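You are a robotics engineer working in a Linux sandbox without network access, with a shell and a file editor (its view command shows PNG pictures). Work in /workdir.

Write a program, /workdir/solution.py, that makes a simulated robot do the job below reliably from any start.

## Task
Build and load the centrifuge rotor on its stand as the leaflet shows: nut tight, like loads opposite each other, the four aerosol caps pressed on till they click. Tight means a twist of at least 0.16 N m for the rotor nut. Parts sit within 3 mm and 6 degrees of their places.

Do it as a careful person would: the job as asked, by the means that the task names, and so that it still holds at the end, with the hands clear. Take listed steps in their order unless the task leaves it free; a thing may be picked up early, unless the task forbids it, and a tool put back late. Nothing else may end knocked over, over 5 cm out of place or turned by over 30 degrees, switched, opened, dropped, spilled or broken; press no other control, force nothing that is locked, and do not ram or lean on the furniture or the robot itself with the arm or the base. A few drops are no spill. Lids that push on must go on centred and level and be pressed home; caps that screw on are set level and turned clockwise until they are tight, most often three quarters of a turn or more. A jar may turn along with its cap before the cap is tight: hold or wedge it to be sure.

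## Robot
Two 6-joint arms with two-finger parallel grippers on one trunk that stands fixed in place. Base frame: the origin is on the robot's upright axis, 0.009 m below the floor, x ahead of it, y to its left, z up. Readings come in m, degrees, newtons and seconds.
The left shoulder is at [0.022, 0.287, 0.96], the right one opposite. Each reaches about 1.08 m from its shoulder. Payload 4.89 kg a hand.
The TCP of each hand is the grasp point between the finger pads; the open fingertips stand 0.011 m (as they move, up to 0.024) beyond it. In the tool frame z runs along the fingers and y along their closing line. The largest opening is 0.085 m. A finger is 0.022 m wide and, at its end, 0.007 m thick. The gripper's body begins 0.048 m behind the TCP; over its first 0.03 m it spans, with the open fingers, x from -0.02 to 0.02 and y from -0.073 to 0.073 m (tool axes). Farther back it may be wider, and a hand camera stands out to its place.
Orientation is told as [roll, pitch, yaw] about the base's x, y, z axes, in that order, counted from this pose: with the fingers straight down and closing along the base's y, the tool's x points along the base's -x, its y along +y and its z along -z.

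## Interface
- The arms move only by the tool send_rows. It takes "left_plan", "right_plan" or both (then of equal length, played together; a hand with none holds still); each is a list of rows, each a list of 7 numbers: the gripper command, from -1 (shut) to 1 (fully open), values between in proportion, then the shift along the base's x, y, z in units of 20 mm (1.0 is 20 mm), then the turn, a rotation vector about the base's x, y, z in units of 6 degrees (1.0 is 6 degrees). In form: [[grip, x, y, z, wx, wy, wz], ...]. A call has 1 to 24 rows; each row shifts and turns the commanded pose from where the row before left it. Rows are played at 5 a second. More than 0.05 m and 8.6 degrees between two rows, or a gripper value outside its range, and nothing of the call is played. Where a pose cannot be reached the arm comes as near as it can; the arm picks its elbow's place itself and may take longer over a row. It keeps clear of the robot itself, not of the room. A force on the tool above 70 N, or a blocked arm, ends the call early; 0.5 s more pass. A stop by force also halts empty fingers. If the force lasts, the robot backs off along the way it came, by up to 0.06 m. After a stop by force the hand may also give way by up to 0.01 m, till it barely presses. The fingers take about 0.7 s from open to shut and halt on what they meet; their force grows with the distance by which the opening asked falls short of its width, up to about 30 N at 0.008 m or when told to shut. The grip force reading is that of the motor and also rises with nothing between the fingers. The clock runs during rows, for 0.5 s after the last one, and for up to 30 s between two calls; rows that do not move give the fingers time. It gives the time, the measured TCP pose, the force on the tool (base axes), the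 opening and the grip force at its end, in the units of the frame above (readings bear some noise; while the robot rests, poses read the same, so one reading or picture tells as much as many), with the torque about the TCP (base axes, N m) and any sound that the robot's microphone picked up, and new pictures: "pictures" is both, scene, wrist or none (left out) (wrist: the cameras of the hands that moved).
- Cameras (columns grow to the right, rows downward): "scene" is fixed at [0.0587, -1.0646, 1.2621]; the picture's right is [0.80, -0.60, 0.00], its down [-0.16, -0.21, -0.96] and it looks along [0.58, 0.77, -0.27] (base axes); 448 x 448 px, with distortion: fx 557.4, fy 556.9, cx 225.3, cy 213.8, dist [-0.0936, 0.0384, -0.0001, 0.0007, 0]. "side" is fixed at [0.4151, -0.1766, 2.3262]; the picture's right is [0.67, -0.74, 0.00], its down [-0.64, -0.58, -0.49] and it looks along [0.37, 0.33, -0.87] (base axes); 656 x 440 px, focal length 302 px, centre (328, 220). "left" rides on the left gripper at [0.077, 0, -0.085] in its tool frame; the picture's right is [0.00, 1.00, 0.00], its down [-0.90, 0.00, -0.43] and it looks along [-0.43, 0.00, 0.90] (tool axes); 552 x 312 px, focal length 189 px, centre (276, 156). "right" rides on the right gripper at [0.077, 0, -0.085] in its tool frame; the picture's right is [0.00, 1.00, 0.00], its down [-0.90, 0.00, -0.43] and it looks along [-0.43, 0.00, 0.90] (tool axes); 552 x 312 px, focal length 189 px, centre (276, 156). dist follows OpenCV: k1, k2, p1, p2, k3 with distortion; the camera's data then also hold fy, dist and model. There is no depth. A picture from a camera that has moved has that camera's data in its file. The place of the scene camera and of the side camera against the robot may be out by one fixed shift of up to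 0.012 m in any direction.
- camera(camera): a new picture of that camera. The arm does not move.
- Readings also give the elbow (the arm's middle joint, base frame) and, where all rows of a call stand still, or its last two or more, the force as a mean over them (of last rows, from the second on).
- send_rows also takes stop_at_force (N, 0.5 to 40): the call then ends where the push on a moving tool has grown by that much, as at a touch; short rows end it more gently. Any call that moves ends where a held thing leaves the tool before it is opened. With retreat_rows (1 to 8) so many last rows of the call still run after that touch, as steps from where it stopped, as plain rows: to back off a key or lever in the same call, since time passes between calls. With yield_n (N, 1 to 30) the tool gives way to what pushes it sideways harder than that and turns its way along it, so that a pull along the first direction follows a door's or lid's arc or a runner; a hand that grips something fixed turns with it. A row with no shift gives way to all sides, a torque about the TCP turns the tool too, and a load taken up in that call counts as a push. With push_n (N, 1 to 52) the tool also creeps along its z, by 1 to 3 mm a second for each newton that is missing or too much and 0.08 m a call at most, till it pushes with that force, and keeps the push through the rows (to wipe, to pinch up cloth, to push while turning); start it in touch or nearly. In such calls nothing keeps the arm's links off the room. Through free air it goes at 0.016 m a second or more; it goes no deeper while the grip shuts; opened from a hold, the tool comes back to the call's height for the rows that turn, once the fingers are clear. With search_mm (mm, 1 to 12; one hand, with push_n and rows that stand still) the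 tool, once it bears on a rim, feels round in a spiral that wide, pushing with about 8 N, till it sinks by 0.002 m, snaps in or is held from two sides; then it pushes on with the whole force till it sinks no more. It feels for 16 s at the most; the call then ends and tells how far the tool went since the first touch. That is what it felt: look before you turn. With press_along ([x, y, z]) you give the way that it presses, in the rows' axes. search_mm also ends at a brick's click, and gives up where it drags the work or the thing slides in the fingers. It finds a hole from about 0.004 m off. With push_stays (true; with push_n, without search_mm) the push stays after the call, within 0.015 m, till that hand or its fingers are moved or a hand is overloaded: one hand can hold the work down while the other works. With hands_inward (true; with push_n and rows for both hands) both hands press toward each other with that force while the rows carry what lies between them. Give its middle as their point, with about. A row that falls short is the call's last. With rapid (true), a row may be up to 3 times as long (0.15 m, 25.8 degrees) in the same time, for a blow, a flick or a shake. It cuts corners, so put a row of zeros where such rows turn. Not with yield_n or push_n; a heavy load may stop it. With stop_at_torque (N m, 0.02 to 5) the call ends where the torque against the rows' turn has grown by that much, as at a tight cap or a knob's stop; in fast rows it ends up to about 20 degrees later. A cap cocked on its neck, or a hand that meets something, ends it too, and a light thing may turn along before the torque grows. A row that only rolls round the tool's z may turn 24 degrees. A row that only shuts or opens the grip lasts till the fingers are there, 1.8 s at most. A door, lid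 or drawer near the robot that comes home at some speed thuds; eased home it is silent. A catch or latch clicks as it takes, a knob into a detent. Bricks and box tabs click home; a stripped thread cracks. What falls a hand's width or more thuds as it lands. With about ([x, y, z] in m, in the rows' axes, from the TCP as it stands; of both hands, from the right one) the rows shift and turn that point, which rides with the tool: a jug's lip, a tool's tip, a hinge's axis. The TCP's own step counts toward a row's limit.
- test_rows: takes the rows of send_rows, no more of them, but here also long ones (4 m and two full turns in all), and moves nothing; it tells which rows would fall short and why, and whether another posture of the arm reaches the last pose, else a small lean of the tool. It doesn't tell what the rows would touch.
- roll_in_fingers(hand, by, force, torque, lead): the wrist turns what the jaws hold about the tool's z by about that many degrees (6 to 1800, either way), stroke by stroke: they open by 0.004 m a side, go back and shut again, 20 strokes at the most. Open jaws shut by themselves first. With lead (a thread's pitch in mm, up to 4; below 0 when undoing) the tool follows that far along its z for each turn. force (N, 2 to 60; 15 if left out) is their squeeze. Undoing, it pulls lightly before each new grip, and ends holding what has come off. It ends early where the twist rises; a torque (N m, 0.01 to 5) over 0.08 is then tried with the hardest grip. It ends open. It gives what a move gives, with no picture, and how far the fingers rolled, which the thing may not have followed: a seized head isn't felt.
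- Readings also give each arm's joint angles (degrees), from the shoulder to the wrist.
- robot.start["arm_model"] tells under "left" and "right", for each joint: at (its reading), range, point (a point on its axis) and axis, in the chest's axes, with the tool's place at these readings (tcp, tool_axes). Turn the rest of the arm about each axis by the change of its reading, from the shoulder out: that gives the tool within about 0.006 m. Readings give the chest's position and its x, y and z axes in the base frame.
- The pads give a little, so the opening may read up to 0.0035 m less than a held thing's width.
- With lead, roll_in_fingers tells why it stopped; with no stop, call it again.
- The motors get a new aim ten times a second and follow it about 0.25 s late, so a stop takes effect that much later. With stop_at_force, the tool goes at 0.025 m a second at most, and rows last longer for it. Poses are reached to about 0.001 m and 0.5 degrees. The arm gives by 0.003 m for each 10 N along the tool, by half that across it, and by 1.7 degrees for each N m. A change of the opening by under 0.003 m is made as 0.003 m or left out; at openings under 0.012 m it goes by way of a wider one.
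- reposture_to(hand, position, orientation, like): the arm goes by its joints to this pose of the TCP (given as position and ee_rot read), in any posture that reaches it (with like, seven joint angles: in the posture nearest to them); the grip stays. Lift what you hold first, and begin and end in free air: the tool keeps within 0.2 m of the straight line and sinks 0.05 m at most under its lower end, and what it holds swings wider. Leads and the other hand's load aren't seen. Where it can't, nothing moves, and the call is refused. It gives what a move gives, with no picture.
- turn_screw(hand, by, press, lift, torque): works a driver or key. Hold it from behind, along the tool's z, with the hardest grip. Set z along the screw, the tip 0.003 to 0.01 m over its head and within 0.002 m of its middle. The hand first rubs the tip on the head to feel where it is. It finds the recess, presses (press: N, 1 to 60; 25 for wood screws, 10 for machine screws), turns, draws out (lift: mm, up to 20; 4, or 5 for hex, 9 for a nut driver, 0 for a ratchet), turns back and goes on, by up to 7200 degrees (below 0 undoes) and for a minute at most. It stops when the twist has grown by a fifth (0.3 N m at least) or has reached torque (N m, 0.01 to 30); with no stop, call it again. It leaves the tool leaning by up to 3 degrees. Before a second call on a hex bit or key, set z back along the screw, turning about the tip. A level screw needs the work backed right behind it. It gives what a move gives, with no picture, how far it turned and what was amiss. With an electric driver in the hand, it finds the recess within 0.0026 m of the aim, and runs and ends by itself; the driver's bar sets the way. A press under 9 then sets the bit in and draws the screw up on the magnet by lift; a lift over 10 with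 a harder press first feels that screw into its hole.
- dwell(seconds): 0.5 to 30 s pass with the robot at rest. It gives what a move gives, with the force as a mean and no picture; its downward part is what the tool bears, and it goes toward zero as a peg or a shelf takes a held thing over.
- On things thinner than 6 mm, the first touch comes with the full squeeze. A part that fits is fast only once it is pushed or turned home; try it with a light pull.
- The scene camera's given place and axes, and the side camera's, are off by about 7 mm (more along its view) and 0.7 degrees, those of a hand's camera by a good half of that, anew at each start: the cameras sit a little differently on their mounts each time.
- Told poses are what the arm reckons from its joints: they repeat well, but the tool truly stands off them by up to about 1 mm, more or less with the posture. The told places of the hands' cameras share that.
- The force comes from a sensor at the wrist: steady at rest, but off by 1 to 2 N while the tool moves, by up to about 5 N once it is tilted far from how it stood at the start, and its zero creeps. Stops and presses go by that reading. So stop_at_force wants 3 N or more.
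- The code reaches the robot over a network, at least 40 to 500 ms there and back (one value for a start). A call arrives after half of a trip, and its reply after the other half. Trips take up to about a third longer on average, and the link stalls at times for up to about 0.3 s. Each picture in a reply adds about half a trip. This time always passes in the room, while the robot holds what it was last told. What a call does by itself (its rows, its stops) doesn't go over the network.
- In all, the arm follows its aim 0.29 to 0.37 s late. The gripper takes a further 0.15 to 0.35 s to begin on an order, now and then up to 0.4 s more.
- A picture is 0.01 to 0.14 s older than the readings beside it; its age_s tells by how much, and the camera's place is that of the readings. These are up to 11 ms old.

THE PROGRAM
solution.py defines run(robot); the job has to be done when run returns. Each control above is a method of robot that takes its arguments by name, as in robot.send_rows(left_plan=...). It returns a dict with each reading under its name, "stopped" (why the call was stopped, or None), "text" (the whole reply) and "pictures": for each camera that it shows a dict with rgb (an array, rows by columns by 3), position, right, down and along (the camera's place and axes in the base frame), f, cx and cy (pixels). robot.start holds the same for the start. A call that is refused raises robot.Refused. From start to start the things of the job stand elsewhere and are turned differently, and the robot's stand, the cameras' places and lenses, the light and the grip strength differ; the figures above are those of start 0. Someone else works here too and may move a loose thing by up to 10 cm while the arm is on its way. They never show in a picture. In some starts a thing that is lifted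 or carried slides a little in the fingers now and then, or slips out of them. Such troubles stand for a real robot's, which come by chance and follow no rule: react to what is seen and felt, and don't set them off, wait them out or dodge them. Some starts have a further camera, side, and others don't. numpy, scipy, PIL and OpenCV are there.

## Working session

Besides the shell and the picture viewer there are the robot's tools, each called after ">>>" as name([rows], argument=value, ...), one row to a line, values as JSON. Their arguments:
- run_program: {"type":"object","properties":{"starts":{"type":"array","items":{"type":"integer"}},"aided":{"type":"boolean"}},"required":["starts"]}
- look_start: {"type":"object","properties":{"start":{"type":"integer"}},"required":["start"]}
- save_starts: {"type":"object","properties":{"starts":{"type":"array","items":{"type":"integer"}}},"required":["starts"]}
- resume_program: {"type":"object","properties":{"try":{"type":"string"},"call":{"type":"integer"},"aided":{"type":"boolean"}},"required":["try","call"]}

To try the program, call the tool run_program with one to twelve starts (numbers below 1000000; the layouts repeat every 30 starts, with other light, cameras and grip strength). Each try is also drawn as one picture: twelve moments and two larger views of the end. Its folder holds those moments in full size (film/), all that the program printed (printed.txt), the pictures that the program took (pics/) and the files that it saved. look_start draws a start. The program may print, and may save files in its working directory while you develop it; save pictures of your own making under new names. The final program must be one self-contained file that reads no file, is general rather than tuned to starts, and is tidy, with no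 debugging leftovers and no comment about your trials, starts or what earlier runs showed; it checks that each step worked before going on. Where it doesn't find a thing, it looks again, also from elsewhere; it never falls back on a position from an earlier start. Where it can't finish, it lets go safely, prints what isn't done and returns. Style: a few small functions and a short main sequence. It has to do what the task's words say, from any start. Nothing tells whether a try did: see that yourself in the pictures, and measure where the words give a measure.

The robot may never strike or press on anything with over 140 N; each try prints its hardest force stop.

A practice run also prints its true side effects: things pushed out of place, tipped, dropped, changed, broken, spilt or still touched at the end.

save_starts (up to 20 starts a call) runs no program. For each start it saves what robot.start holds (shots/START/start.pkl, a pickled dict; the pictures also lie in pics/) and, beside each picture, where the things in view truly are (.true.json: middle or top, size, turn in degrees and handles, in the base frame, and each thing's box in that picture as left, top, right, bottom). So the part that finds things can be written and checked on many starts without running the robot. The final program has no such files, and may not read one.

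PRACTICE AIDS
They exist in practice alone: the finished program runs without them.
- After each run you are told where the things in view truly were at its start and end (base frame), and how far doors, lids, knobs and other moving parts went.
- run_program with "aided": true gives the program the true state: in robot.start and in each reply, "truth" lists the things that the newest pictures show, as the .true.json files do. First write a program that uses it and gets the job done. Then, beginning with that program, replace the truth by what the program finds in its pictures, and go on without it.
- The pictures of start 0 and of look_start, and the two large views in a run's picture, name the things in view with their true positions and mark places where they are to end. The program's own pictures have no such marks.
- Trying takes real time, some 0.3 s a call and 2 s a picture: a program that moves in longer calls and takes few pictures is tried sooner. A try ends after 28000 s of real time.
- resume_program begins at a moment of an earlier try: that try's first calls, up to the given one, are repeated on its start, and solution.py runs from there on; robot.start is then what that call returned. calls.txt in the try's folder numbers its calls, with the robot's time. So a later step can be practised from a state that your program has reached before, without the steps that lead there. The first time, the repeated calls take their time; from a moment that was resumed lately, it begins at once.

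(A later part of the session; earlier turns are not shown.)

```bash
cd /workdir/dev && ls && wc -l src/*.py && cat build.sh && cat src/7_bench.py
```

```text
base.py
bench1.pkl
bench24.pkl
bench3.pkl
bench6.pkl
bench8.pkl
bench9.pkl
build.sh
cal1.py
calR.npy
caps.pkl
d1.py
e1.py
e2.py
e3.py
e4.py
e5.py
ed.py
endv.py
ex1.py
ex2.py
ex3.py
ex4.py
ex5.py
g1.py
g2.py
g3.py
geo.py
harness.py
l.sh
lint.py
lv.py
m1.py
m10.py
m2.py
m3.py
m4.py
m5.py
m6.py
m7.py
m8.py
m9.py
o1
o2
pre.py
q1.py
q10.py
q11.py
q12.py
q13.py
q14.py
q15.py
q16.py
q17.py
q18.py
q2.py
q3.py
q4.py
q5.py
q6.py
q7.py
q8.py
q9.py
res.sh
rp.py
s.py
show.py
sl.py
sol.py
src
src_v1
src_v2
src_v3
src_v4
src_v5
st.py
stats.py
summ.py
sv.py
t10.py
t11.py
t12.py
t13.py
t14.py
t15.py
t2.py
t3.py
t4.py
t5.py
t6.py
t7.py
t8.py
t9.py
t_drop.py
t_dry.py
t_find.py
t_plan.py
t_real.py
tr.sh
v.py
vis.py
x_lay.py
x_top.py
z.py
z2.py
  142 src/1_geometry.py
  124 src/2_parts.py
  224 src/3_vision.py
  154 src/4_find.py
  140 src/5_arm.py
  246 src/6_plan.py
  255 src/7_bench.py
  419 src/8_handle.py
  115 src/9_job.py
 1819 total
#!/bin/bash
# build.sh dev|final [extra files]
cd /workdir/dev
if [ "$1" = final ]; then cat src/*.py | grep -v '#DEV$' > /workdir/solution.py; exit; fi
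shift
cat pre.py src/*.py > sol.py
cat sol.py harness.py "$@" > /workdir/solution.py
# ---------------------------------------------------------------- keeping track of the bench

# x, y (mirrored for the right hand), distance, elevation and azimuth of the looks over the bench
SURVEY = [(0.72, 0.35, 0.36, 88, 0), (0.80, 0.25, 0.32, 62, 70), (0.95, 0.38, 0.36, 60, 0),
          (0.92, 0.22, 0.36, 55, -50), (0.80, 0.18, 0.32, 80, -110), (0.95, 0.08, 0.36, 58, -20),
          (0.72, 0.05, 0.34, 88, -15)]
SECOND_SURVEY = [(0.70, 0.50, 0.32, 85, 10), (0.86, 0.50, 0.32, 72, 10), (1.06, 0.52, 0.36, 52, 5),
                 (1.05, 0.28, 0.36, 52, -10), (1.0, 0.04, 0.36, 52, -22), (0.82, 0.1, 0.33, 75, -15),
                 (0.68, 0.22, 0.32, 85, -10)]


class Bench:
    """The arms and all that is known about the things on the bench."""

    def __init__(self, robot):
        self.arms = [Arm(robot, "left"), Arm(robot, "right")]
        self.things, self.stand, self.area = [], None, None
        self.upset, self.last_seen = [], {}

    def others(self, *parts):
        return [t for t in self.things if t not in parts]

    def forget(self, part):
        self.things, self.last_seen[part.kind] = self.others(part), part.middle
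        self.upset.append(part.middle)

    @contextmanager
    def doubting(self, part):
        """Has the part looked for anew if what is tried on it doesn't work."""
        try:
            yield
        except Trouble:
            self.forget(part)
            raise

    def missing(self):
        return Counter(STOCK) - Counter(t.kind for t in self.things)

    def has_room_for(self, part):
        """Whether a part could be there: near where the parts were laid out, and not inside another."""
        inner = apply(part.T, part.kind.paint)
        near = self.area is None or cv2.pointPolygonTest(self.area, part.middle[:2], True) > -0.12
        return near and all(t.kind is RACK or np.mean(t.distance(inner) < 0) < 0.2 for t in self.things)

    def loose(self, kind=None):
        return [t for t in self.things if t.holder is None and t.kind.depth and kind in (None, t.kind)]

    def carried_by(self, holder):
        return [p for t in self.things if t.holder is holder for p in (t, *self.carried_by(t))]

    def load_of(self, arm):
        """The opening that the hand needs room for, the things to keep clear of and the part in the hand."""
        held = next(iter(self.carried_by(arm)), None)
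        return max(arm.opening, arm.wanted), self.others(held), held


def travel(bench, arm, goal, first=()):
    """Takes the hand, by way of the first poses, over everything to the goal; the other hand makes room."""
    for other in bench.arms:
        if other is not arm:
            park(bench, other)
    fly(bench, arm, goal, first)


def fly(bench, arm, goal, first=()):
    way = route(arm, first[-1] if first else arm.T, goal, *bench.load_of(arm))
    if not arm.follow([*first, *way]):
        raise Trouble(f"the {arm.name} arm was stopped on its way: {arm.stopped}")


def park(bench, arm):
    home = shift(np.array([0.48, 0.52, 0.33]) * arm.mirror) @ DOWN
    if norm(gap(arm.T, home)[0]) > 0.01:
        fly(bench, arm, home)


def peek(bench, arm, poses, first=()):
    """A picture from one of the poses, or from as little above them as is clear."""
    tries = np.array([lifted(arm, T, T[2, 3] + rise) for rise in np.arange(0, 0.16, 0.01) for T in poses])
    travel(bench, arm, tries[(clearance(arm, tries, *bench.load_of(arm)) > 0.008).argmax()], first)
    return arm.look()


def look_around(bench, arm, looks):
    arm.wanted = WIDE
    return [peek(bench, arm, [camera_pose([x, y, 0.02] * arm.mirror, distance, elevation, azimuth * arm.mirror[1])])
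            for x, y, distance, elevation, azimuth in looks]


def look_at(bench, point, distance, elevation, aside=0):
    """A picture of the point by the nearer hand, from as close to the given direction as it can get."""
    arm = min(bench.arms, key=lambda a: norm(point - a.shoulder) + 0.2 * norm(point - a.T[:3, 3]))
    dx, dy, _ = point - arm.shoulder
    changes = sorted(product((0, 0.03, 0.06, 0.1, 0.15, 0.25), (0, 10, -10, -20, -30), (0, 20, -20, 40, -40)),
                     key=lambda c: c[0] / 0.003 + abs(c[1]) + abs(c[2]) / 2)
    poses = np.array([camera_pose(point, distance + d, elevation + e, np.degrees(np.arctan2(dy, dx)) + aside + a, 95)
                      for d, e, a in changes])
    clear = clearance(arm, poses, WIDE, bench.things) > 0.015
    if not clear.any():
        raise Trouble("no hand can get a look at a place")
    arm.wanted = WIDE
    travel(bench, arm, poses[clear.argmax()])
    return arm.look()


def reconsider(bench, views, part):
    """Changes the part's pose if the views show it more clearly lying another way."""
    kind, things = part.kind, bench.others(part)
    rivals = [match_at(views, kind, turned_poses(kind, rest, part.middle), things) for rest in kind.rests]
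    score, rival = max(rivals, key=FIRST)
    note("rivals", kind.name, float(presence(views, part, things)), *[float(s) for s, _ in rivals])  #DEV
    if score > max(presence(views, part, things) + 0.04, FOUND):
        part.T, part.mouth_seen = rival.T, 0


def find(bench, views, kind, tries, anyhow):
    """Adds the missing parts of this kind that the views show."""
    def accept(least):
        for score, part in sorted(matches, key=FIRST, reverse=True):
            if score > max(least, LOOKALIKE.get(kind, 0)) and kind in bench.missing() and bench.has_room_for(part):
                if not anyhow or score * credibility(views, part) > least:
                    bench.things.append(part)
                    found.append(part)
                    if anyhow: note("found", kind.name, float(score), float(credibility(views, part)), part.middle, part.T[2, :3])  #DEV

    def worth_trying(spot):
        return spot is not None and kind in bench.missing() and all(part.distance(spot) > 0.005 for part in found)

    def likeliest_spots(heights):
        spots = colour_spots(views, kind, rests[:2][-1], tries, bench.things, heights)
        remoteness = [norm((spot - bench.last_seen.get(kind, spot))[:2]) + 0.02 * i for i, spot in enumerate(spots)]
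        return [spots[i] for i in np.argsort(remoteness)[:3]]

    found, matches = [], []
    rests = kind.rests[:2 + anyhow if kind is CAP else 1 + 3 * anyhow]
    for spots in zip_longest(*(colour_spots(views, kind, rest, tries, bench.things) for rest in rests)):
        matches += [match_at(views, kind, turned_poses(kind, rest, spot), bench.things)
                    for rest, spot in zip(rests, spots) if worth_trying(spot)]
        accept(SURE)
    if anyhow and kind in bench.missing() and kind.depth:
        for spot in chain(*zip_longest(*map(likeliest_spots, np.arange(0, 0.11, 0.012).reshape(2, -1)))):
            if worth_trying(spot):
                matches.append(match_tumbled(views, kind, spot, bench.things))
                score, part = matches[-1]
                if 0.25 < score < SURE:
                    matches.append(match_tumbled(views, kind, apply(part.T, kind.paint.mean(0)), bench.things))
                note("tumbled", kind.name, spot, float(matches[-1][0]), matches[-1][1].middle)  #DEV
                accept(SURE)
    accept(FOUND + 0.06 * anyhow)
    for part in found if anyhow else ():
        reconsider(bench, views, part)


def take_stock(bench, views, anyhow=False):
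    """Adds the missing parts that the views show, lying as they are laid out or anyhow."""
    for tries in (12,) if anyhow else (8, 20):
        for kind in bench.missing():
            find(bench, views, kind, tries, anyhow)
    weigh_mouths(bench, views)


def weigh_mouths(bench, views):
    """Adds up what the views show of the open ends of caps and adapters. Gives those that are still in doubt."""
    doubtful = [part for part in bench.loose() if part.kind in (CAP, *ADAPTERS) and part.mouth_seen < 0.7]
    for part in doubtful:
        evidence = part.mouth_seen + sum(mouth_evidence(view, part, bench.things) for view in views)
        part.mouth_seen = abs(evidence)
        if views and part.mouth_seen < 1.5: note("mouth", part.kind.name, part.middle, float(evidence))  #DEV
        if evidence < 0:
            flip(part)
    return [part for part in doubtful if part.mouth_seen < 0.7]


def find_mouths(bench):
    """Looks along each cap and adapter till it is plain which end is open."""
    for part in weigh_mouths(bench, []):
        for aside in sorted(range(-70, 71, 35), key=lambda a: -abs(turn(Z, a)[:, 0] @ part.T[:, 2])):
            if part in weigh_mouths(bench, []):
                weigh_mouths(bench, [look_at(bench, part.middle, 0.2, 50, aside)])


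def first_stock(bench, views):
    """Calibrates the cameras on the plainest parts, finds the parts and calibrates again on them."""
    plain = (STAND, CROSS, *ADAPTERS)
    marks = [rough_matches(views, kind, turned_poses(kind, kind.upright, spot))[0] for kind in plain
             for spot in colour_spots(views, kind, kind.upright, STOCK[kind])]
    for reaches in ((14, 14), (8, 4, 3), (3, 2)):
        calibrate(bench.arms, views, marks, reaches)
    for view in views:
        del view.unblocked
    bench.things = []
    take_stock(bench, views)
    quality = calibrate(bench.arms, views, [t for t in bench.things if t.kind in plain], (3, 2, 1.5))
    note("calibrated", quality, *[x for a in bench.arms for x in (a.mount[:3, 3], a.origin)], [k.name for k in bench.missing()])  #DEV
    return quality > SURE


def seek(bench):
    """Looks all over the bench for the missing parts."""
    for looks, arm in product((SECOND_SURVEY, SURVEY), bench.arms):
        if bench.missing():
            take_stock(bench, look_around(bench, arm, looks), anyhow=True)
    find_mouths(bench)


def rack_under(tubes):
    feet = np.array([tube.T[:3, 3] for tube in tubes]) * [1, 1, 0]
    dx, dy, _ = np.linalg.svd(feet - feet.mean(0))[2][0]
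    return Part(RACK, shift(feet.mean(0)) @ turn(Z, np.degrees(np.arctan2(dy, dx))))


def survey(bench):
    """Finds the stand and the parts."""
    for looks in (SURVEY, SECOND_SURVEY):
        if first_stock(bench, [view for arm in bench.arms for view in look_around(bench, arm, looks)]):
            break
    seek(bench)
    if STAND in bench.missing() or sum(bench.missing().values()) > 2:
        raise Trouble("not found: " + ", ".join(kind.name for kind in bench.missing()))
    bench.stand = next(t for t in bench.things if t.kind is STAND)
    bench.area = cv2.convexHull(np.array([t.middle[:2] for t in bench.things], np.float32))
    bench.things.append(rack_under([t for t in bench.things if t.kind in TUBES and t.T[2, 2] > 0.9]))
    find_drive(bench)


def find_drive(bench):
    """Reads from close by how the square drive on the stand is turned."""
    stand = bench.stand
    views = [look_at(bench, stand.middle, 0.14, 45, aside) for aside in (30, -30)]
    refine(stand, outlines(views, [stand], bench.things, most=1500), stand.T, (0.002, 0.002, 0, 0, 0, 0))
    drives = [Part(DRIVE, stand.T @ turn(Z, yaw)) for yaw in range(0, 90, 3)]
    for drive in drives:
        refine(drive, outlines(views, [drive]), drive.T, (3e-4, 3e-4, 3e-4, 0, 0, 0.1), (2, 1.5, 1.5))
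    votes = sum(np.exp(support(outlines(views, [drive])) / 0.06) * complex(*drive.T[:2, 0]) ** 4 for drive in drives)
    stand.T = shift(stand.T[:3, 3]) @ turn(Z, np.angle(votes, deg=True) / 4)
    snap("drive", views, [stand], stand.T[:3, 3], np.degrees(np.arctan2(stand.T[1, 0], stand.T[0, 0])) % 90)  #DEV


def check_bench(bench, views):
    """Follows up or forgets the loose parts that the views should show well but don't. True if none is gone."""
    before = bench.loose()
    for part in before:
        plain = [o.view for o in outlines(views, [part], bench.things) if o.share > 0.7 and o.weight > 9]
        there = presence(plain, part, bench.things) if plain else 1
        if there < FOUND:
            poses = [spun(part.T, part.shape.centre, angle) for angle in range(-30, 31, 5)]
            score, seen = match_at(plain, part.kind, poses, bench.others(part))
            snap("doubt", plain[:1], [part, seen], part.kind.name, there, score, part.middle, seen.middle)  #DEV
            if score > max(there + 0.2, 0.5):
                part.T = seen.T
            elif there < 0.25 and (score < 0.3 or norm(seen.middle - part.middle) > 0.005):
                bench.forget(part)
    return bench.loose() == before
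```

```bash
cd /workdir/dev && cat src/8_handle.py src/9_job.py
```

```text
# ---------------------------------------------------------------- handling the parts

TOUCH, SEATED, ON_DRIVE = 4, 0.0025, 0.011


def reach_down(bench, arm, tool):
    """Brings the open fingers down to the tool pose, feeling for anything in their way."""
    travel(bench, arm, raised(tool, 0.035))
    if not arm.follow([tool], stop_at_force=TOUCH) and norm(gap(arm.T, tool)[0]) > 0.003:
        raise Trouble("the fingers met something on their way down")


def pick(bench, move):
    """Takes hold of the part, after a close look at where it is now."""
    def tool(skew=move.skew):
        return spun(part.T @ grasp.T, PADS, skew)

    arm, part, grasp, wider = move.arm, move.part, move.grasp, WIDER_PER_DEGREE * abs(move.skew)
    part.T, arm.wanted = move.start, min(grasp.width + FINGER_PLAY + wider, WIDE)
    view = peek(bench, arm, [raised(tool(), 0.05) @ shift(-0.02 * X)])
    seen = check_place(bench, part, view)
    snap("pick", [view], [part], part.kind.name, *gap(move.start, part.T), seen)  #DEV
    if not check_bench(bench, [view]) or clearance(arm, tool()[None], arm.wanted, bench.others(part))[0] < -0.001:
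        raise Trouble("a part is no longer where it was")
    with bench.doubting(part):
        reach_down(bench, arm, tool())
        view = arm.look()
        still = check_place(bench, part, view)
        snap("close", [view], [part], *gap(move.start, part.T), still)  #DEV
        if still < min(0.4 * seen, 0.2):
            raise Trouble("the part is no longer between the fingers")
        arm.grip(grasp.width, wider)
    followed = np.interp(arm.opening - grasp.width, [0.001, wider + 0.001], [move.skew, 0])
    part.T = part.picked_at = tool(followed) @ inv(grasp.T)
    part.pass_to(arm)
    part.local[1, 3] -= (part.local @ grasp.T)[1, 3]


def check_place(bench, part, view):
    """Fits where a part stands on the bench, and tells how surely it is there."""
    spread = (0.002, 0.002, 0.0001, 0, 0, 0.05 if part.kind.folds or part.T[2, 2] < 0.9 else 0)
    refine(part, outlines([view], [part], bench.things), shift(part.middle), spread)
    return presence([view], part, bench.things)


def check_hold(part, views):
    """Fits how the part sits in the fingers, where it may have slid or swung a little."""
    arm, before, fits = part.holder, part.T, []
    views = [view.carried_along() for view in views]
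    pads = arm.T @ shift((fingertip(arm.opening) - 0.011) * Z)
    slides = MM * grid(np.arange(-20, 21), [0], np.arange(-8, 30)) @ pads[:3, :3].T
    guesses, per_degree = [(before, 0.0004, 0)], 0.0045 if part.kind.folds else 0.012
    for swing in range(-45, 46, 3):
        part.T = pads @ turn(Y, swing) @ inv(pads) @ before
        scores = sum(o.likeness(slides) for o in outlines(views, [part], most=120)) * (1 - 8 * norm(slides, axis=1))
        slide = slides[scores.argmax()]
        guesses.append((shift(slide) @ part.T, 0.002, 0.08 + per_degree * abs(swing) + 5 * norm(slide)))
    for part.T, slack, doubt in guesses:
        refine(part, outlines(views, [part]), pads, (slack + 0.0005, 0.002, slack, 0.01, 0.03, 0.01), (4, 2, 1.5))
        fits.append((support(outlines(views, [part])) - doubt, part.T))
    note("hold", *[x for s, T in (fits[0], max(fits[1:], key=FIRST)) for x in (s, inv(pads)[:3, :3] @ (apply(T @ inv(before), pads[:3, 3]) - pads[:3, 3]), (inv(pads)[:3, :3] @ gap(before, T)[1]).round(1).tolist())], "SLID" * (max(fits, key=FIRST) is not fits[0]))  #DEV
    part.T = max(fits, key=FIRST)[1]


def check_swing(bench, bucket, views):
    """Fits how far a bucket with its load has swung on its pins."""
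    def lines():
        return [o for view in views for o in outlines([view], group, view.as_then(bench.things), most=800)]

    def likeness(swing):
        bucket.T = before @ PIVOT @ turn(Y, swing) @ inv(PIVOT)
        return sum(o.share * o.likeness(np.zeros((1, 2)))[0] for o in seen) * (1 - abs(swing) / 100)

    group, before = [bucket, *bench.carried_by(bucket)], bucket.T
    seen = lines()
    likeness(max(range(-15, 16), key=likeness) if seen else 0)
    refine(bucket, lines(), bucket.T @ PIVOT, (0.001, 0.0015, 0.0003, 0.003, 0.03, 0.015))
    snap("swing", views, group, gap(before @ PIVOT, bucket.T @ PIVOT)[0], (bucket.T[:3, :3].T @ gap(before, bucket.T)[1]).round(1).tolist(), "now", swing_of(bucket), support(lines()))  #DEV


def swing_of(bucket):
    return -np.degrees(np.arcsin(bucket.T[2, 0]))


def check_target(bench, seat, views):
    """Fits the stand, the cross or the swinging bucket that the seat belongs to."""
    base = seat.holder.holder if seat.kind in TUBES else seat.holder
    if base.kind is BUCKET:
        return check_swing(bench, base, views)
    group = [base, *bench.carried_by(base)]
    before = base.T  #DEV
    lines = [o for view in views for o in outlines([view], group, view.as_then(bench.things), most=800)]
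    yaw = 0.05 * any(part.kind is CROSS for part in group)
    refine(bench.stand, lines, bench.stand.T, (0.002, 0.002, 0, 0, 0, yaw), (5, 4, 3, 2, 1.5))
    snap("target", views, group, base.kind.name, gap(before, base.T)[0], (base.T[:3, :3].T @ gap(before, base.T)[1]).round(1).tolist(), support(lines))  #DEV


def tool_for(part, pose):
    """The tool pose that puts the held part there."""
    return pose @ inv(part.local)


def lower(part, goal, entry=0):
    """Lowers a held part, slowest where it enters and where it ends. Gives the height left to its goal."""
    tool, now = tool_for(part, goal), part.T[2, 3] - goal[2, 3]
    heights = np.r_[now, np.arange(entry + 0.004, max(entry - 0.007, 0.011), -0.002), np.linspace(0.011, -0.001, 8)]
    part.holder.follow([raised(tool, h) for h in heights if h <= now], stop_at_force=TOUCH)
    note("lowered", gap(goal, part.T)[0], gap(goal, part.T)[1].round(1).tolist())  #DEV
    return part.T[2, 3] - goal[2, 3]


def back_off(bench, arm):
    """Opens the fingers, goes up and gives a picture of what they held."""
    arm.let_go()
    return peek(bench, arm, [raised(arm.T, 0.045) @ shift(-0.01 * X)], [raised(arm.T, 0.015), raised(arm.T, 0.04)])


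def lift_off(part):
    """Poses that take a part just picked straight up, out of any rack."""
    return [raised(part.holder.T, h) for h in ((0.008, 0.025, 0.05) if part.kind in TUBES else (0.005, 0.02))]


def set_down(bench, move):
    """Puts the held part on the bench, to take it anew from there."""
    arm, part = move.arm, move.part
    view = peek(bench, arm, [raised(tool_for(part, move.goal), 0.03)], lift_off(part))
    check_hold(part, [view])
    snap("down", [view], [part])  #DEV
    if lower(part, move.goal) > 0.011:
        raise Trouble("something is in the way on the bench")
    part.holder, part.local = None, move.goal
    view = back_off(bench, arm)
    check_place(bench, part, view)
    check_bench(bench, [view])
    if part not in bench.things:
        raise Trouble(f"the {part.kind.name} didn't stay where it was put")


def put_aside(bench, part, planned=()):
    """Puts a held part, or if it can a loose one, on a free spot of the bench, away from the planned things too."""
    places = resting_places(bench, part.kind, [*bench.things, *planned]) + [part.picked_at] * bool(part.holder)
    for step in (set_down,) if part.holder else (pick, set_down):
        move = places and plan_move(bench, part, places, skews=SKEWS)
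        if not move or np.isinf(move.cost):
            break
        note("plan", "aside " + move.part.kind.name, move.cost, move.arm.name, (round(move.grasp[1] * 1000), move.grasp[2], int(move.skew)), move.start[:3, 3], move.goal[:3, 3], False)  #DEV
        step(bench, move)
    if part.holder:
        raise Trouble(f"there is no place to put the {part.kind.name} aside")


def plan_drag(bench, part):
    """The hand, its pose with the shut fingertips on top of the part, and the shift that best gets it into the open."""
    def openness(way):
        moved = Part(part.kind, shift(way) @ part.T)
        room = np.min([t.distance(moved.edges) for t in things], 0)
        return room.min() > 0 and can_pick(bench, moved, things, STRAIGHT), room.mean() - 0.2 * way[0]

    things, top, headings = bench.others(part), np.r_[part.middle[:2], part.edges[:, 2].max()], symmetries(NUT)
    tools = np.array([shift(top) @ T @ turn(Y, tilt) @ DOWN @ shift([edge, 0, -fingertip(0)]) for T in headings
                      for tilt in range(-60, 61, 10) for edge in (-0.007, 0.007) if tilt * edge >= -0.07])
    for way in sorted(0.03 * headings[:, :3, 0], key=openness)[:-6:-1]:
        rooms = np.min([[clearance(arm, shift(move) @ tools, 0, things) for arm in bench.arms]
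                        for move in (0 * way, way, 0.04 * Z)], 0)
        a, t = np.unravel_index((np.minimum(rooms, 0.004) - 0.003 * tools[:, 2, 2]).argmax(), rooms.shape)
        note("drag", way, rooms[a, t], tools[t][:3, 2], tools[t][:3, 0])  #DEV
        if rooms[a, t] > 0:
            return bench.arms[a], tools[t], way
    raise Trouble(f"no finger can get at the {part.kind.name}")


def drag_out(bench, part):
    """Draws a part that no hand can grasp a little into the open."""
    arm, tool, way = plan_drag(bench, part)
    arm.wanted = 0
    travel(bench, arm, raised(tool, 0.02))
    zero = arm.force[2]
    arm.follow([raised(tool, -0.008)], pace=0.002, stop_at_force=TOUCH)
    arm.follow([shift(way) @ arm.T], pace=0.002, **bearing(zero + 4))
    arm.follow([raised(arm.T, 0.03)])


def make_room(bench, parts):
    """Puts loose neighbours aside till the hand can get at one of the parts, and gives that one, if any."""
    for crowd, part in product((0, 6), parts):
        blockers = sorted(set(bench.loose()) - {part}, key=lambda t: norm(t.middle - part.middle))[:crowd]
        if can_pick(bench, part, bench.others(*blockers)):
            for thing in blockers[::-1]:
                if can_pick(bench, part, [thing, *bench.others(*blockers)]):
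                    blockers.remove(thing)
            lane = lane_to(bench, part, bench.others(part, *blockers))
            for thing in sorted(blockers, key=lambda t: t.middle[0]):
                put_aside(bench, thing, lane)
            return part
    return None


def clear_move(bench, parts, seat):
    """The best move for one of the parts, after getting it into the open if need be."""
    if not any(can_pick(bench, part, bench.things, STRAIGHT) for part in parts):
        part = make_room(bench, parts)
        if part and not can_pick(bench, part, bench.things, STRAIGHT):
            put_aside(bench, part)
    move = best_move(bench, parts, seat)
    if np.isinf(move.cost):
        with bench.doubting(parts[0]):
            drag_out(bench, parts[0])
            raise Trouble(f"no grasp gets a {seat.kind.name} to its place")
    return move


def ease_in(part, goal, zero):
    """Feels for the way in with a light push, twisting the cross to and fro on its drive. True if it went in."""
    def height():
        return part.T[2, 3] - goal[2, 3]

    arm, cross = part.holder, part.kind is CROSS
    if not cross or height() > 0.02:
        arm.push(zero + 6, search_mm=4)
    for twist in (2.5, -5, 7.5, -10, 12.5, -15):
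        if cross and ON_DRIVE < height() < 0.02:
            arm.follow([tool_for(part, part.T @ turn(Z, twist * min(t, 1))) for t in np.linspace(0.1, 1.4, 10)],
                       **bearing(zero + 6))
            note("twisted", twist, height())  #DEV
    if cross and height() < ON_DRIVE:
        arm.push(zero + 10, rows=10)
    note("eased", gap(goal, part.T)[0], gap(goal, part.T)[1].round(1).tolist())  #DEV
    return height() < (ON_DRIVE if cross else max(SEATED, part.kind.short))


def line_up(bench, part, seat, pose, first):
    """Holds the part in a pose over its seat, and fits both by that picture and one from the side."""
    arm, tool = part.holder, tool_for(part, pose)
    asides = [tool @ shift(side * Y) @ turn(Y, 25 * max(-tool[2, 0], 0)) for side in (0.055, -0.055)]
    views = [peek(bench, arm, asides, first), peek(bench, arm, [tool])]
    check_hold(part, views)
    snap("held", views[-1:], [part])  #DEV
    check_target(bench, seat, views)


def bring(bench, move, seat):
    """Carries the held part over its seat and lowers it in."""
    arm, part, kind = move.arm, move.part, seat.kind
    offset, first, heights = inv(seat.T) @ move.goal, lift_off(part), []
    entry = kind.entry - offset[2, 3]
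    for miss in np.outer((0, 0.0007, -0.0007), X + Y):
        line_up(bench, part, seat, raised(seat.T @ offset, entry + 0.02), first)
        goal, zero, arm.heard = seat.T @ shift(miss) @ offset, arm.force[2], ""
        swing = norm(gap(part.T @ move.grasp.T, arm.T)[1])
        room = clearance(arm, tool_for(part, goal)[None], arm.opening, bench.others(part))[0]
        note("room", room * 1000, swing)  #DEV
        if room < -0.004 or heights and swing > 8:
            raise Trouble(f"the {kind.name} has slid too far in the fingers")
        heights.append(lower(part, goal, entry))
        blocked = heights[-1] > (0.02 if kind is CAP else entry + 0.003)
        if heights[-1] < max(SEATED, kind.short) or not blocked and ease_in(part, goal, zero):
            seat.fast = kind is CAP and press(arm, zero, arm.squeeze)
            return
        if kind is CAP and len(heights) > 1 and min(heights) > 0.045:
            flip(part)
            raise Trouble("the cap's closed end is down")
        first = [raised(tool_for(part, goal), max(entry, heights[-1]) + 0.015)]
    raise Trouble(f"the {kind.name} doesn't go in")


def seen_seated(bench, seat, views, least):
    """Whether the views, or else further ones, show a part in the seat; if so, it is known to be there from now on."""
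    bench.things = [*bench.others(seat), seat]
    for view in chain(views, (look_at(bench, seat.middle, 0.2, 60, aside) for aside in (30, -30))):
        if views:
            check_target(bench, seat, [view])
        snap("seated", [view], [seat], seat.kind.name, presence([view], seat, bench.things))  #DEV
        if presence([view], seat, bench.things) > least:
            return True
    bench.things.remove(seat)
    return False


def take(bench, seat):
    """Gets a part of the seat's kind into a hand, by way of the bench if it needs another grasp. Gives the move."""
    parts = bench.loose(seat.kind)
    if not parts:
        raise Trouble(f"no {seat.kind.name} is to be seen")
    for _ in range(5):
        move = clear_move(bench, parts, seat)
        pick(bench, move)
        if move.final:
            return move
        set_down(bench, move)
        parts = [move.part]
    raise Trouble(f"the {seat.kind.name} can't be turned the right way")


def place(bench, seat):
    """Gets a part into the seat, unless a lost one has dropped into it."""
    if seat.kind in bench.missing() and seen_seated(bench, seat, [], SURE):
        return
    move = take(bench, seat)
    bring(bench, move, seat)
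    bench.things = [*bench.others(move.part), seat]
    if not seen_seated(bench, seat, [back_off(bench, move.arm)], 0.3):
        raise Trouble(f"the {seat.kind.name} didn't stay in its seat")


# ---------------------------------------------------------------- the caps

def press(arm, zero, most):
    """Presses harder and harder, up to a force, and eases off again. True if there was a click."""
    for force in np.linspace(12, most, int(most / 5)):
        if "snap" not in arm.heard:
            arm.push(zero + force, rows=4)
    arm.push(zero + 2, rows=4)
    return "snap" in arm.heard


def hold_on(bench, cap):
    """The hand, tool pose and width of the best grasp on a cap in the rotor, if there is one."""
    every = list(top_grasps(CAP, (0, 90), 0.018))
    costs, turns = hold_costs(bench.arms, CAP, every, [cap.T], bench.others(cap), hover=0.05)
    _, a, g = best = np.unravel_index(costs.argmin(), costs.shape)
    if np.isfinite(costs[best]):
        return bench.arms[a], cap.T @ symmetries(CAP)[turns[best]] @ every[g].T, every[g].width
    return None


def press_on_top(bench, cap):
    """Presses a cap home with the fingertips, which can push harder than the grip holds."""
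    if not hold_on(bench, cap):
        raise Trouble("no hand can get at a cap")
    arm, tool, _ = hold_on(bench, cap)
    arm.wanted, arm.heard = 0.016, ""
    tips = apply(tool, np.array([0.011 * np.clip(-10 * tool[2, 0], -1, 1), 0, fingertip(arm.wanted)]))
    tool = shift(apply(cap.T, CAP.height * Z) - tips) @ tool
    travel(bench, arm, raised(tool, 0.02))
    zero = arm.force[2]
    if arm.follow([raised(tool, -0.006)], pace=0.002, stop_at_force=TOUCH):
        raise Trouble("the fingers don't feel the cap")
    cap.fast = press(arm, zero, 52)
    arm.follow([raised(tool, 0.025)])
    if not cap.fast:
        raise Trouble("the cap doesn't click")


def level_buckets(bench):
    """Looks over the finished rotor and sets straight any bucket that hangs askew; it rolls back a little."""
    caps = [t for t in bench.carried_by(bench.stand) if t.kind is CAP]
    for limit in (2, 2.4, 2.8, 5):
        views = [look_at(bench, bench.stand.middle + 0.05 * Z, 0.22, 60, aside) for aside in (35, -35)]
        for cap in caps:
            check_swing(bench, cap.holder, views)
        askew = [cap for cap in caps if abs(swing_of(cap.holder)) > limit]
        if not askew:
            return
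        for cap in filter(lambda cap: hold_on(bench, cap), askew):
            (arm, tool, width), pivot, swing = hold_on(bench, cap), cap.holder.T @ PIVOT, swing_of(cap.holder)
            straighten = pivot @ turn(Y, -swing - 1.2 * np.sign(swing)) @ inv(pivot)
            arm.wanted = width + FINGER_PLAY
            reach_down(bench, arm, tool)
            arm.grip(width)
            arm.follow([straighten @ tool], pace=0.002)
            cap.holder.T = straighten @ cap.holder.T
            back_off(bench, arm)
    raise Trouble("a bucket doesn't stay level")


# ---------------------------------------------------------------- the nut

PITCH, SNUG, TIGHT, STEP = 0.00125, 0.12, 0.25, 8


def nut_stroke(bench, nut):
    """The hand and its poses about the nut, clockwise, that make the longest clear stroke."""
    strokes, lowest = [], bench.stand.T @ shift((NUT_SEAT + 0.002) * Z)
    for arm, grasp in product(bench.arms, [g for g in top_grasps(NUT, [0], NUT.depth) if abs(g.tilt) <= 50]):
        poses = np.array([lowest @ turn(Z, -angle) @ grasp.T for angle in range(0, 720, STEP)])
        clear = clearance(arm, poses, grasp.width + FINGER_PLAY, bench.others(nut)) > 0.002
        clear &= arm.reaches(raised(poses, 0.05))
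        clear[1:] &= abs(np.diff(arm.joints(poses), axis=0)).max(1) < 2 * STEP
        run = max(np.split(poses, np.flatnonzero(~clear)), key=len)[1:]
        strokes.append((len(run) - abs(grasp.tilt) / 4, arm, run))
    note("stroke", *[x for s, a, r in [max(strokes, key=FIRST)] for x in (s, a.name, len(r) * STEP)])  #DEV
    return max(strokes, key=FIRST)[1:]


def twist(arm, nut, start, angles, torque):
    """Grips the nut, turns it through the angles or up to the torque, lets go and turns back. True if it resisted."""
    height, axis = nut.local[2, 3] - NUT_SEAT, nut.T
    heights = np.maximum(height - PITCH * angles / 360, 0)
    poses = [axis @ turn(Z, -angle) @ inv(axis) @ start for angle in angles]
    arm.grip(NUT.widths[0])
    before = arm.moment[2]  #DEV
    arm.follow([raised(T, h) for T, h in zip(poses[1:], heights[1:])], stop_at_torque=torque)
    resisted = "torque" in (arm.stopped or "")
    done = np.argmin([norm(gap(T, arm.T)[1]) for T in poses])
    note("twist", resisted, angles[done], heights[done], before - arm.moment[2], arm.force)  #DEV
    nut.local[2, 3] = NUT_SEAT + heights[done]
    arm.let_go()
    arm.follow([raised(T, heights[done]) for T in poses[done::-1]])
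    return resisted


def tighten(bench, nut):
    """Runs the nut down its stud stroke by stroke, till it is snug and then twice stands a slow, firm twist."""
    arm, poses = nut_stroke(bench, nut)
    arm.wanted = NUT.widths[0] + FINGER_PLAY
    reach_down(bench, arm, raised(poses[0], nut.local[2, 3] - NUT_SEAT))
    stroke, slow = STEP * np.arange(len(poses)), np.arange(0, min(STEP * len(poses), 72), 1.5)
    for _ in range(3600 // stroke[-1] + 1):
        if all(twist(arm, nut, poses[0], *how) for how in ((stroke, SNUG), (slow, TIGHT), (slow, TIGHT))):
            break
    else:
        raise Trouble("the nut doesn't get tight")
    view, home = back_off(bench, arm), Part(NUT, bench.stand.T @ shift(NUT_SEAT * Z))
    snap("tight", [view], [home], presence([view], home, bench.others(nut)), presence([view], nut, bench.things))  #DEV
    if presence([view], home, bench.others(nut)) < presence([view], nut, bench.things) - 0.2:
        raise Trouble("the nut jams above the cross")
    nut.T, nut.fast = home.T, True


# ---------------------------------------------------------------- the job

NUT_SEAT, TRIES = 0.096, 10


def list_seats(bench):
    """Every part at its place in the rotor, in the leaflet's order; within a step, the farthest first."""
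    def seat(kind, holder, local):
        return Part(kind, holder.T @ local, holder)

    stand = bench.stand
    shoulder = min((arm.shoulder for arm in bench.arms), key=lambda s: norm(s - stand.middle))
    cross = seat(CROSS, stand, shift(0.05 * Z))
    buckets = [seat(BUCKET, cross, turn(Z, a) @ shift([0.072, 0, 0.0159]) @ inv(PIVOT)) for a in (0, 180, 90, 270)]
    pairs = sorted((buckets[:2], buckets[2:]), key=lambda pair: abs(pair[0].T[:3, 0] @ (stand.middle - shoulder)))
    yellow, red = ([seat(kind, bucket, shift(0.0046 * Z)) for bucket in pair] for kind, pair in zip(ADAPTERS, pairs))
    steps = ([cross], [seat(NUT, stand, shift((NUT_SEAT + 0.0075) * Z))], buckets, yellow, red,
             [seat(YELLOW_TUBE, adapter, shift([0, y, 0.0313])) for adapter in yellow for y in (-0.0115, 0.0115)]
             + [seat(RED_TUBE, adapter, shift(0.0134 * Z)) for adapter in red],
             [seat(CAP, bucket, shift(0.0674 * Z)) for bucket in buckets])
    return [s for step in steps for s in sorted(step, key=lambda s: -norm(s.middle - shoulder))]


def fetch_early(bench, seats):
    """Brings those parts forward that the growing rotor would hide from the hands."""
    for part in bench.loose():
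        last = max(i for i, seat in enumerate(seats) if seat.kind is part.kind)
        if not can_pick(bench, part, [bench.stand, *seats[:last]], STRAIGHT) and can_pick(bench, part, [bench.stand]):
            make_room(bench, [part])
            put_aside(bench, part, seats)


def install(bench, seat):
    if seat not in bench.things:
        place(bench, seat)
    if seat.kind is NUT:
        tighten(bench, seat)
    if seat.kind is CAP and not seat.fast:
        press_on_top(bench, seat)


def free_hands(bench):
    """Takes the hands up out of the work and puts down what they still hold."""
    for arm in bench.arms:
        held = bench.load_of(arm)[2]
        if held and not arm.gripped:
            bench.forget(held)
        if arm.wanted == 0 and held not in bench.things:
            arm.let_go()
        if arm.T[2, 3] < 0.22:
            bench.upset.append(arm.T[:3, 3])
            arm.follow([lifted(arm, arm.T, min(arm.T[2, 3] + rise, 0.23)) for rise in (0.01, 0.04, HOVER)])
        if not arm.reaches(arm.T).all():
            arm.follow(arm.links(np.clip(arm.joints(arm.T[None]), LOWEST + 2, HIGHEST - 2))[0], stop_at_force=TOUCH)
        if held in bench.things:
            check_hold(held, [arm.look()])
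            put_aside(bench, held)


def recover(bench):
    """Frees the hands, looks again where things went wrong and finds what is missing."""
    free_hands(bench)
    while bench.stand and bench.upset:
        spot = bench.upset[0] * [1, 1, 0]
        views = [look_at(bench, spot + 0.03 * Z, 0.28, *way) for way in ((85, 0), (65, 50), (65, -50))]
        check_bench(bench, views)
        take_stock(bench, views, anyhow=True)
        snap("again", views, bench.things, [k.name for k in bench.missing()])  #DEV
        bench.upset = [p for p in bench.upset if bench.missing() and norm(p[:2] - spot[:2]) > 0.1]
    if bench.stand:
        seek(bench)


def persist(step, bench, *details):
    """Does a step; after a mishap, sorts things out and tries it again."""
    for attempt in range(TRIES):
        try:
            if attempt:
                recover(bench)
            return step(bench, *details)
        except Trouble as trouble:
            note("!! TROUBLE", trouble)  #DEV
            if attempt == TRIES - 1:
                raise


def leave(bench):
    """Takes the hands away; what they can't put on a free spot, they let go where it touches down."""
    with suppress(Trouble):
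        free_hands(bench)
    for arm in bench.arms:
        with suppress(Trouble):
            if arm.gripped:
                arm.follow([raised(arm.T, -arm.T[2, 3])], stop_at_force=TOUCH)
                bench.things = bench.load_of(arm)[1]
                back_off(bench, arm)
            park(bench, arm)


def run(robot):
    bench, seats = Bench(robot), []
    try:
        persist(survey, bench)
        seats = list_seats(bench)
        persist(fetch_early, bench, seats)
        for seat in seats:
            persist(install, bench, seat)
        persist(level_buckets, bench)
        print("Done.")
    except Trouble as trouble:
        left = [s.kind.name for s in seats if s not in bench.things or s.kind in (NUT, CAP) and not s.fast]
        print(f"Gave up: {trouble}. Not done:", ", ".join([*left, "levelling"]) if seats else "everything")
    leave(bench)
```

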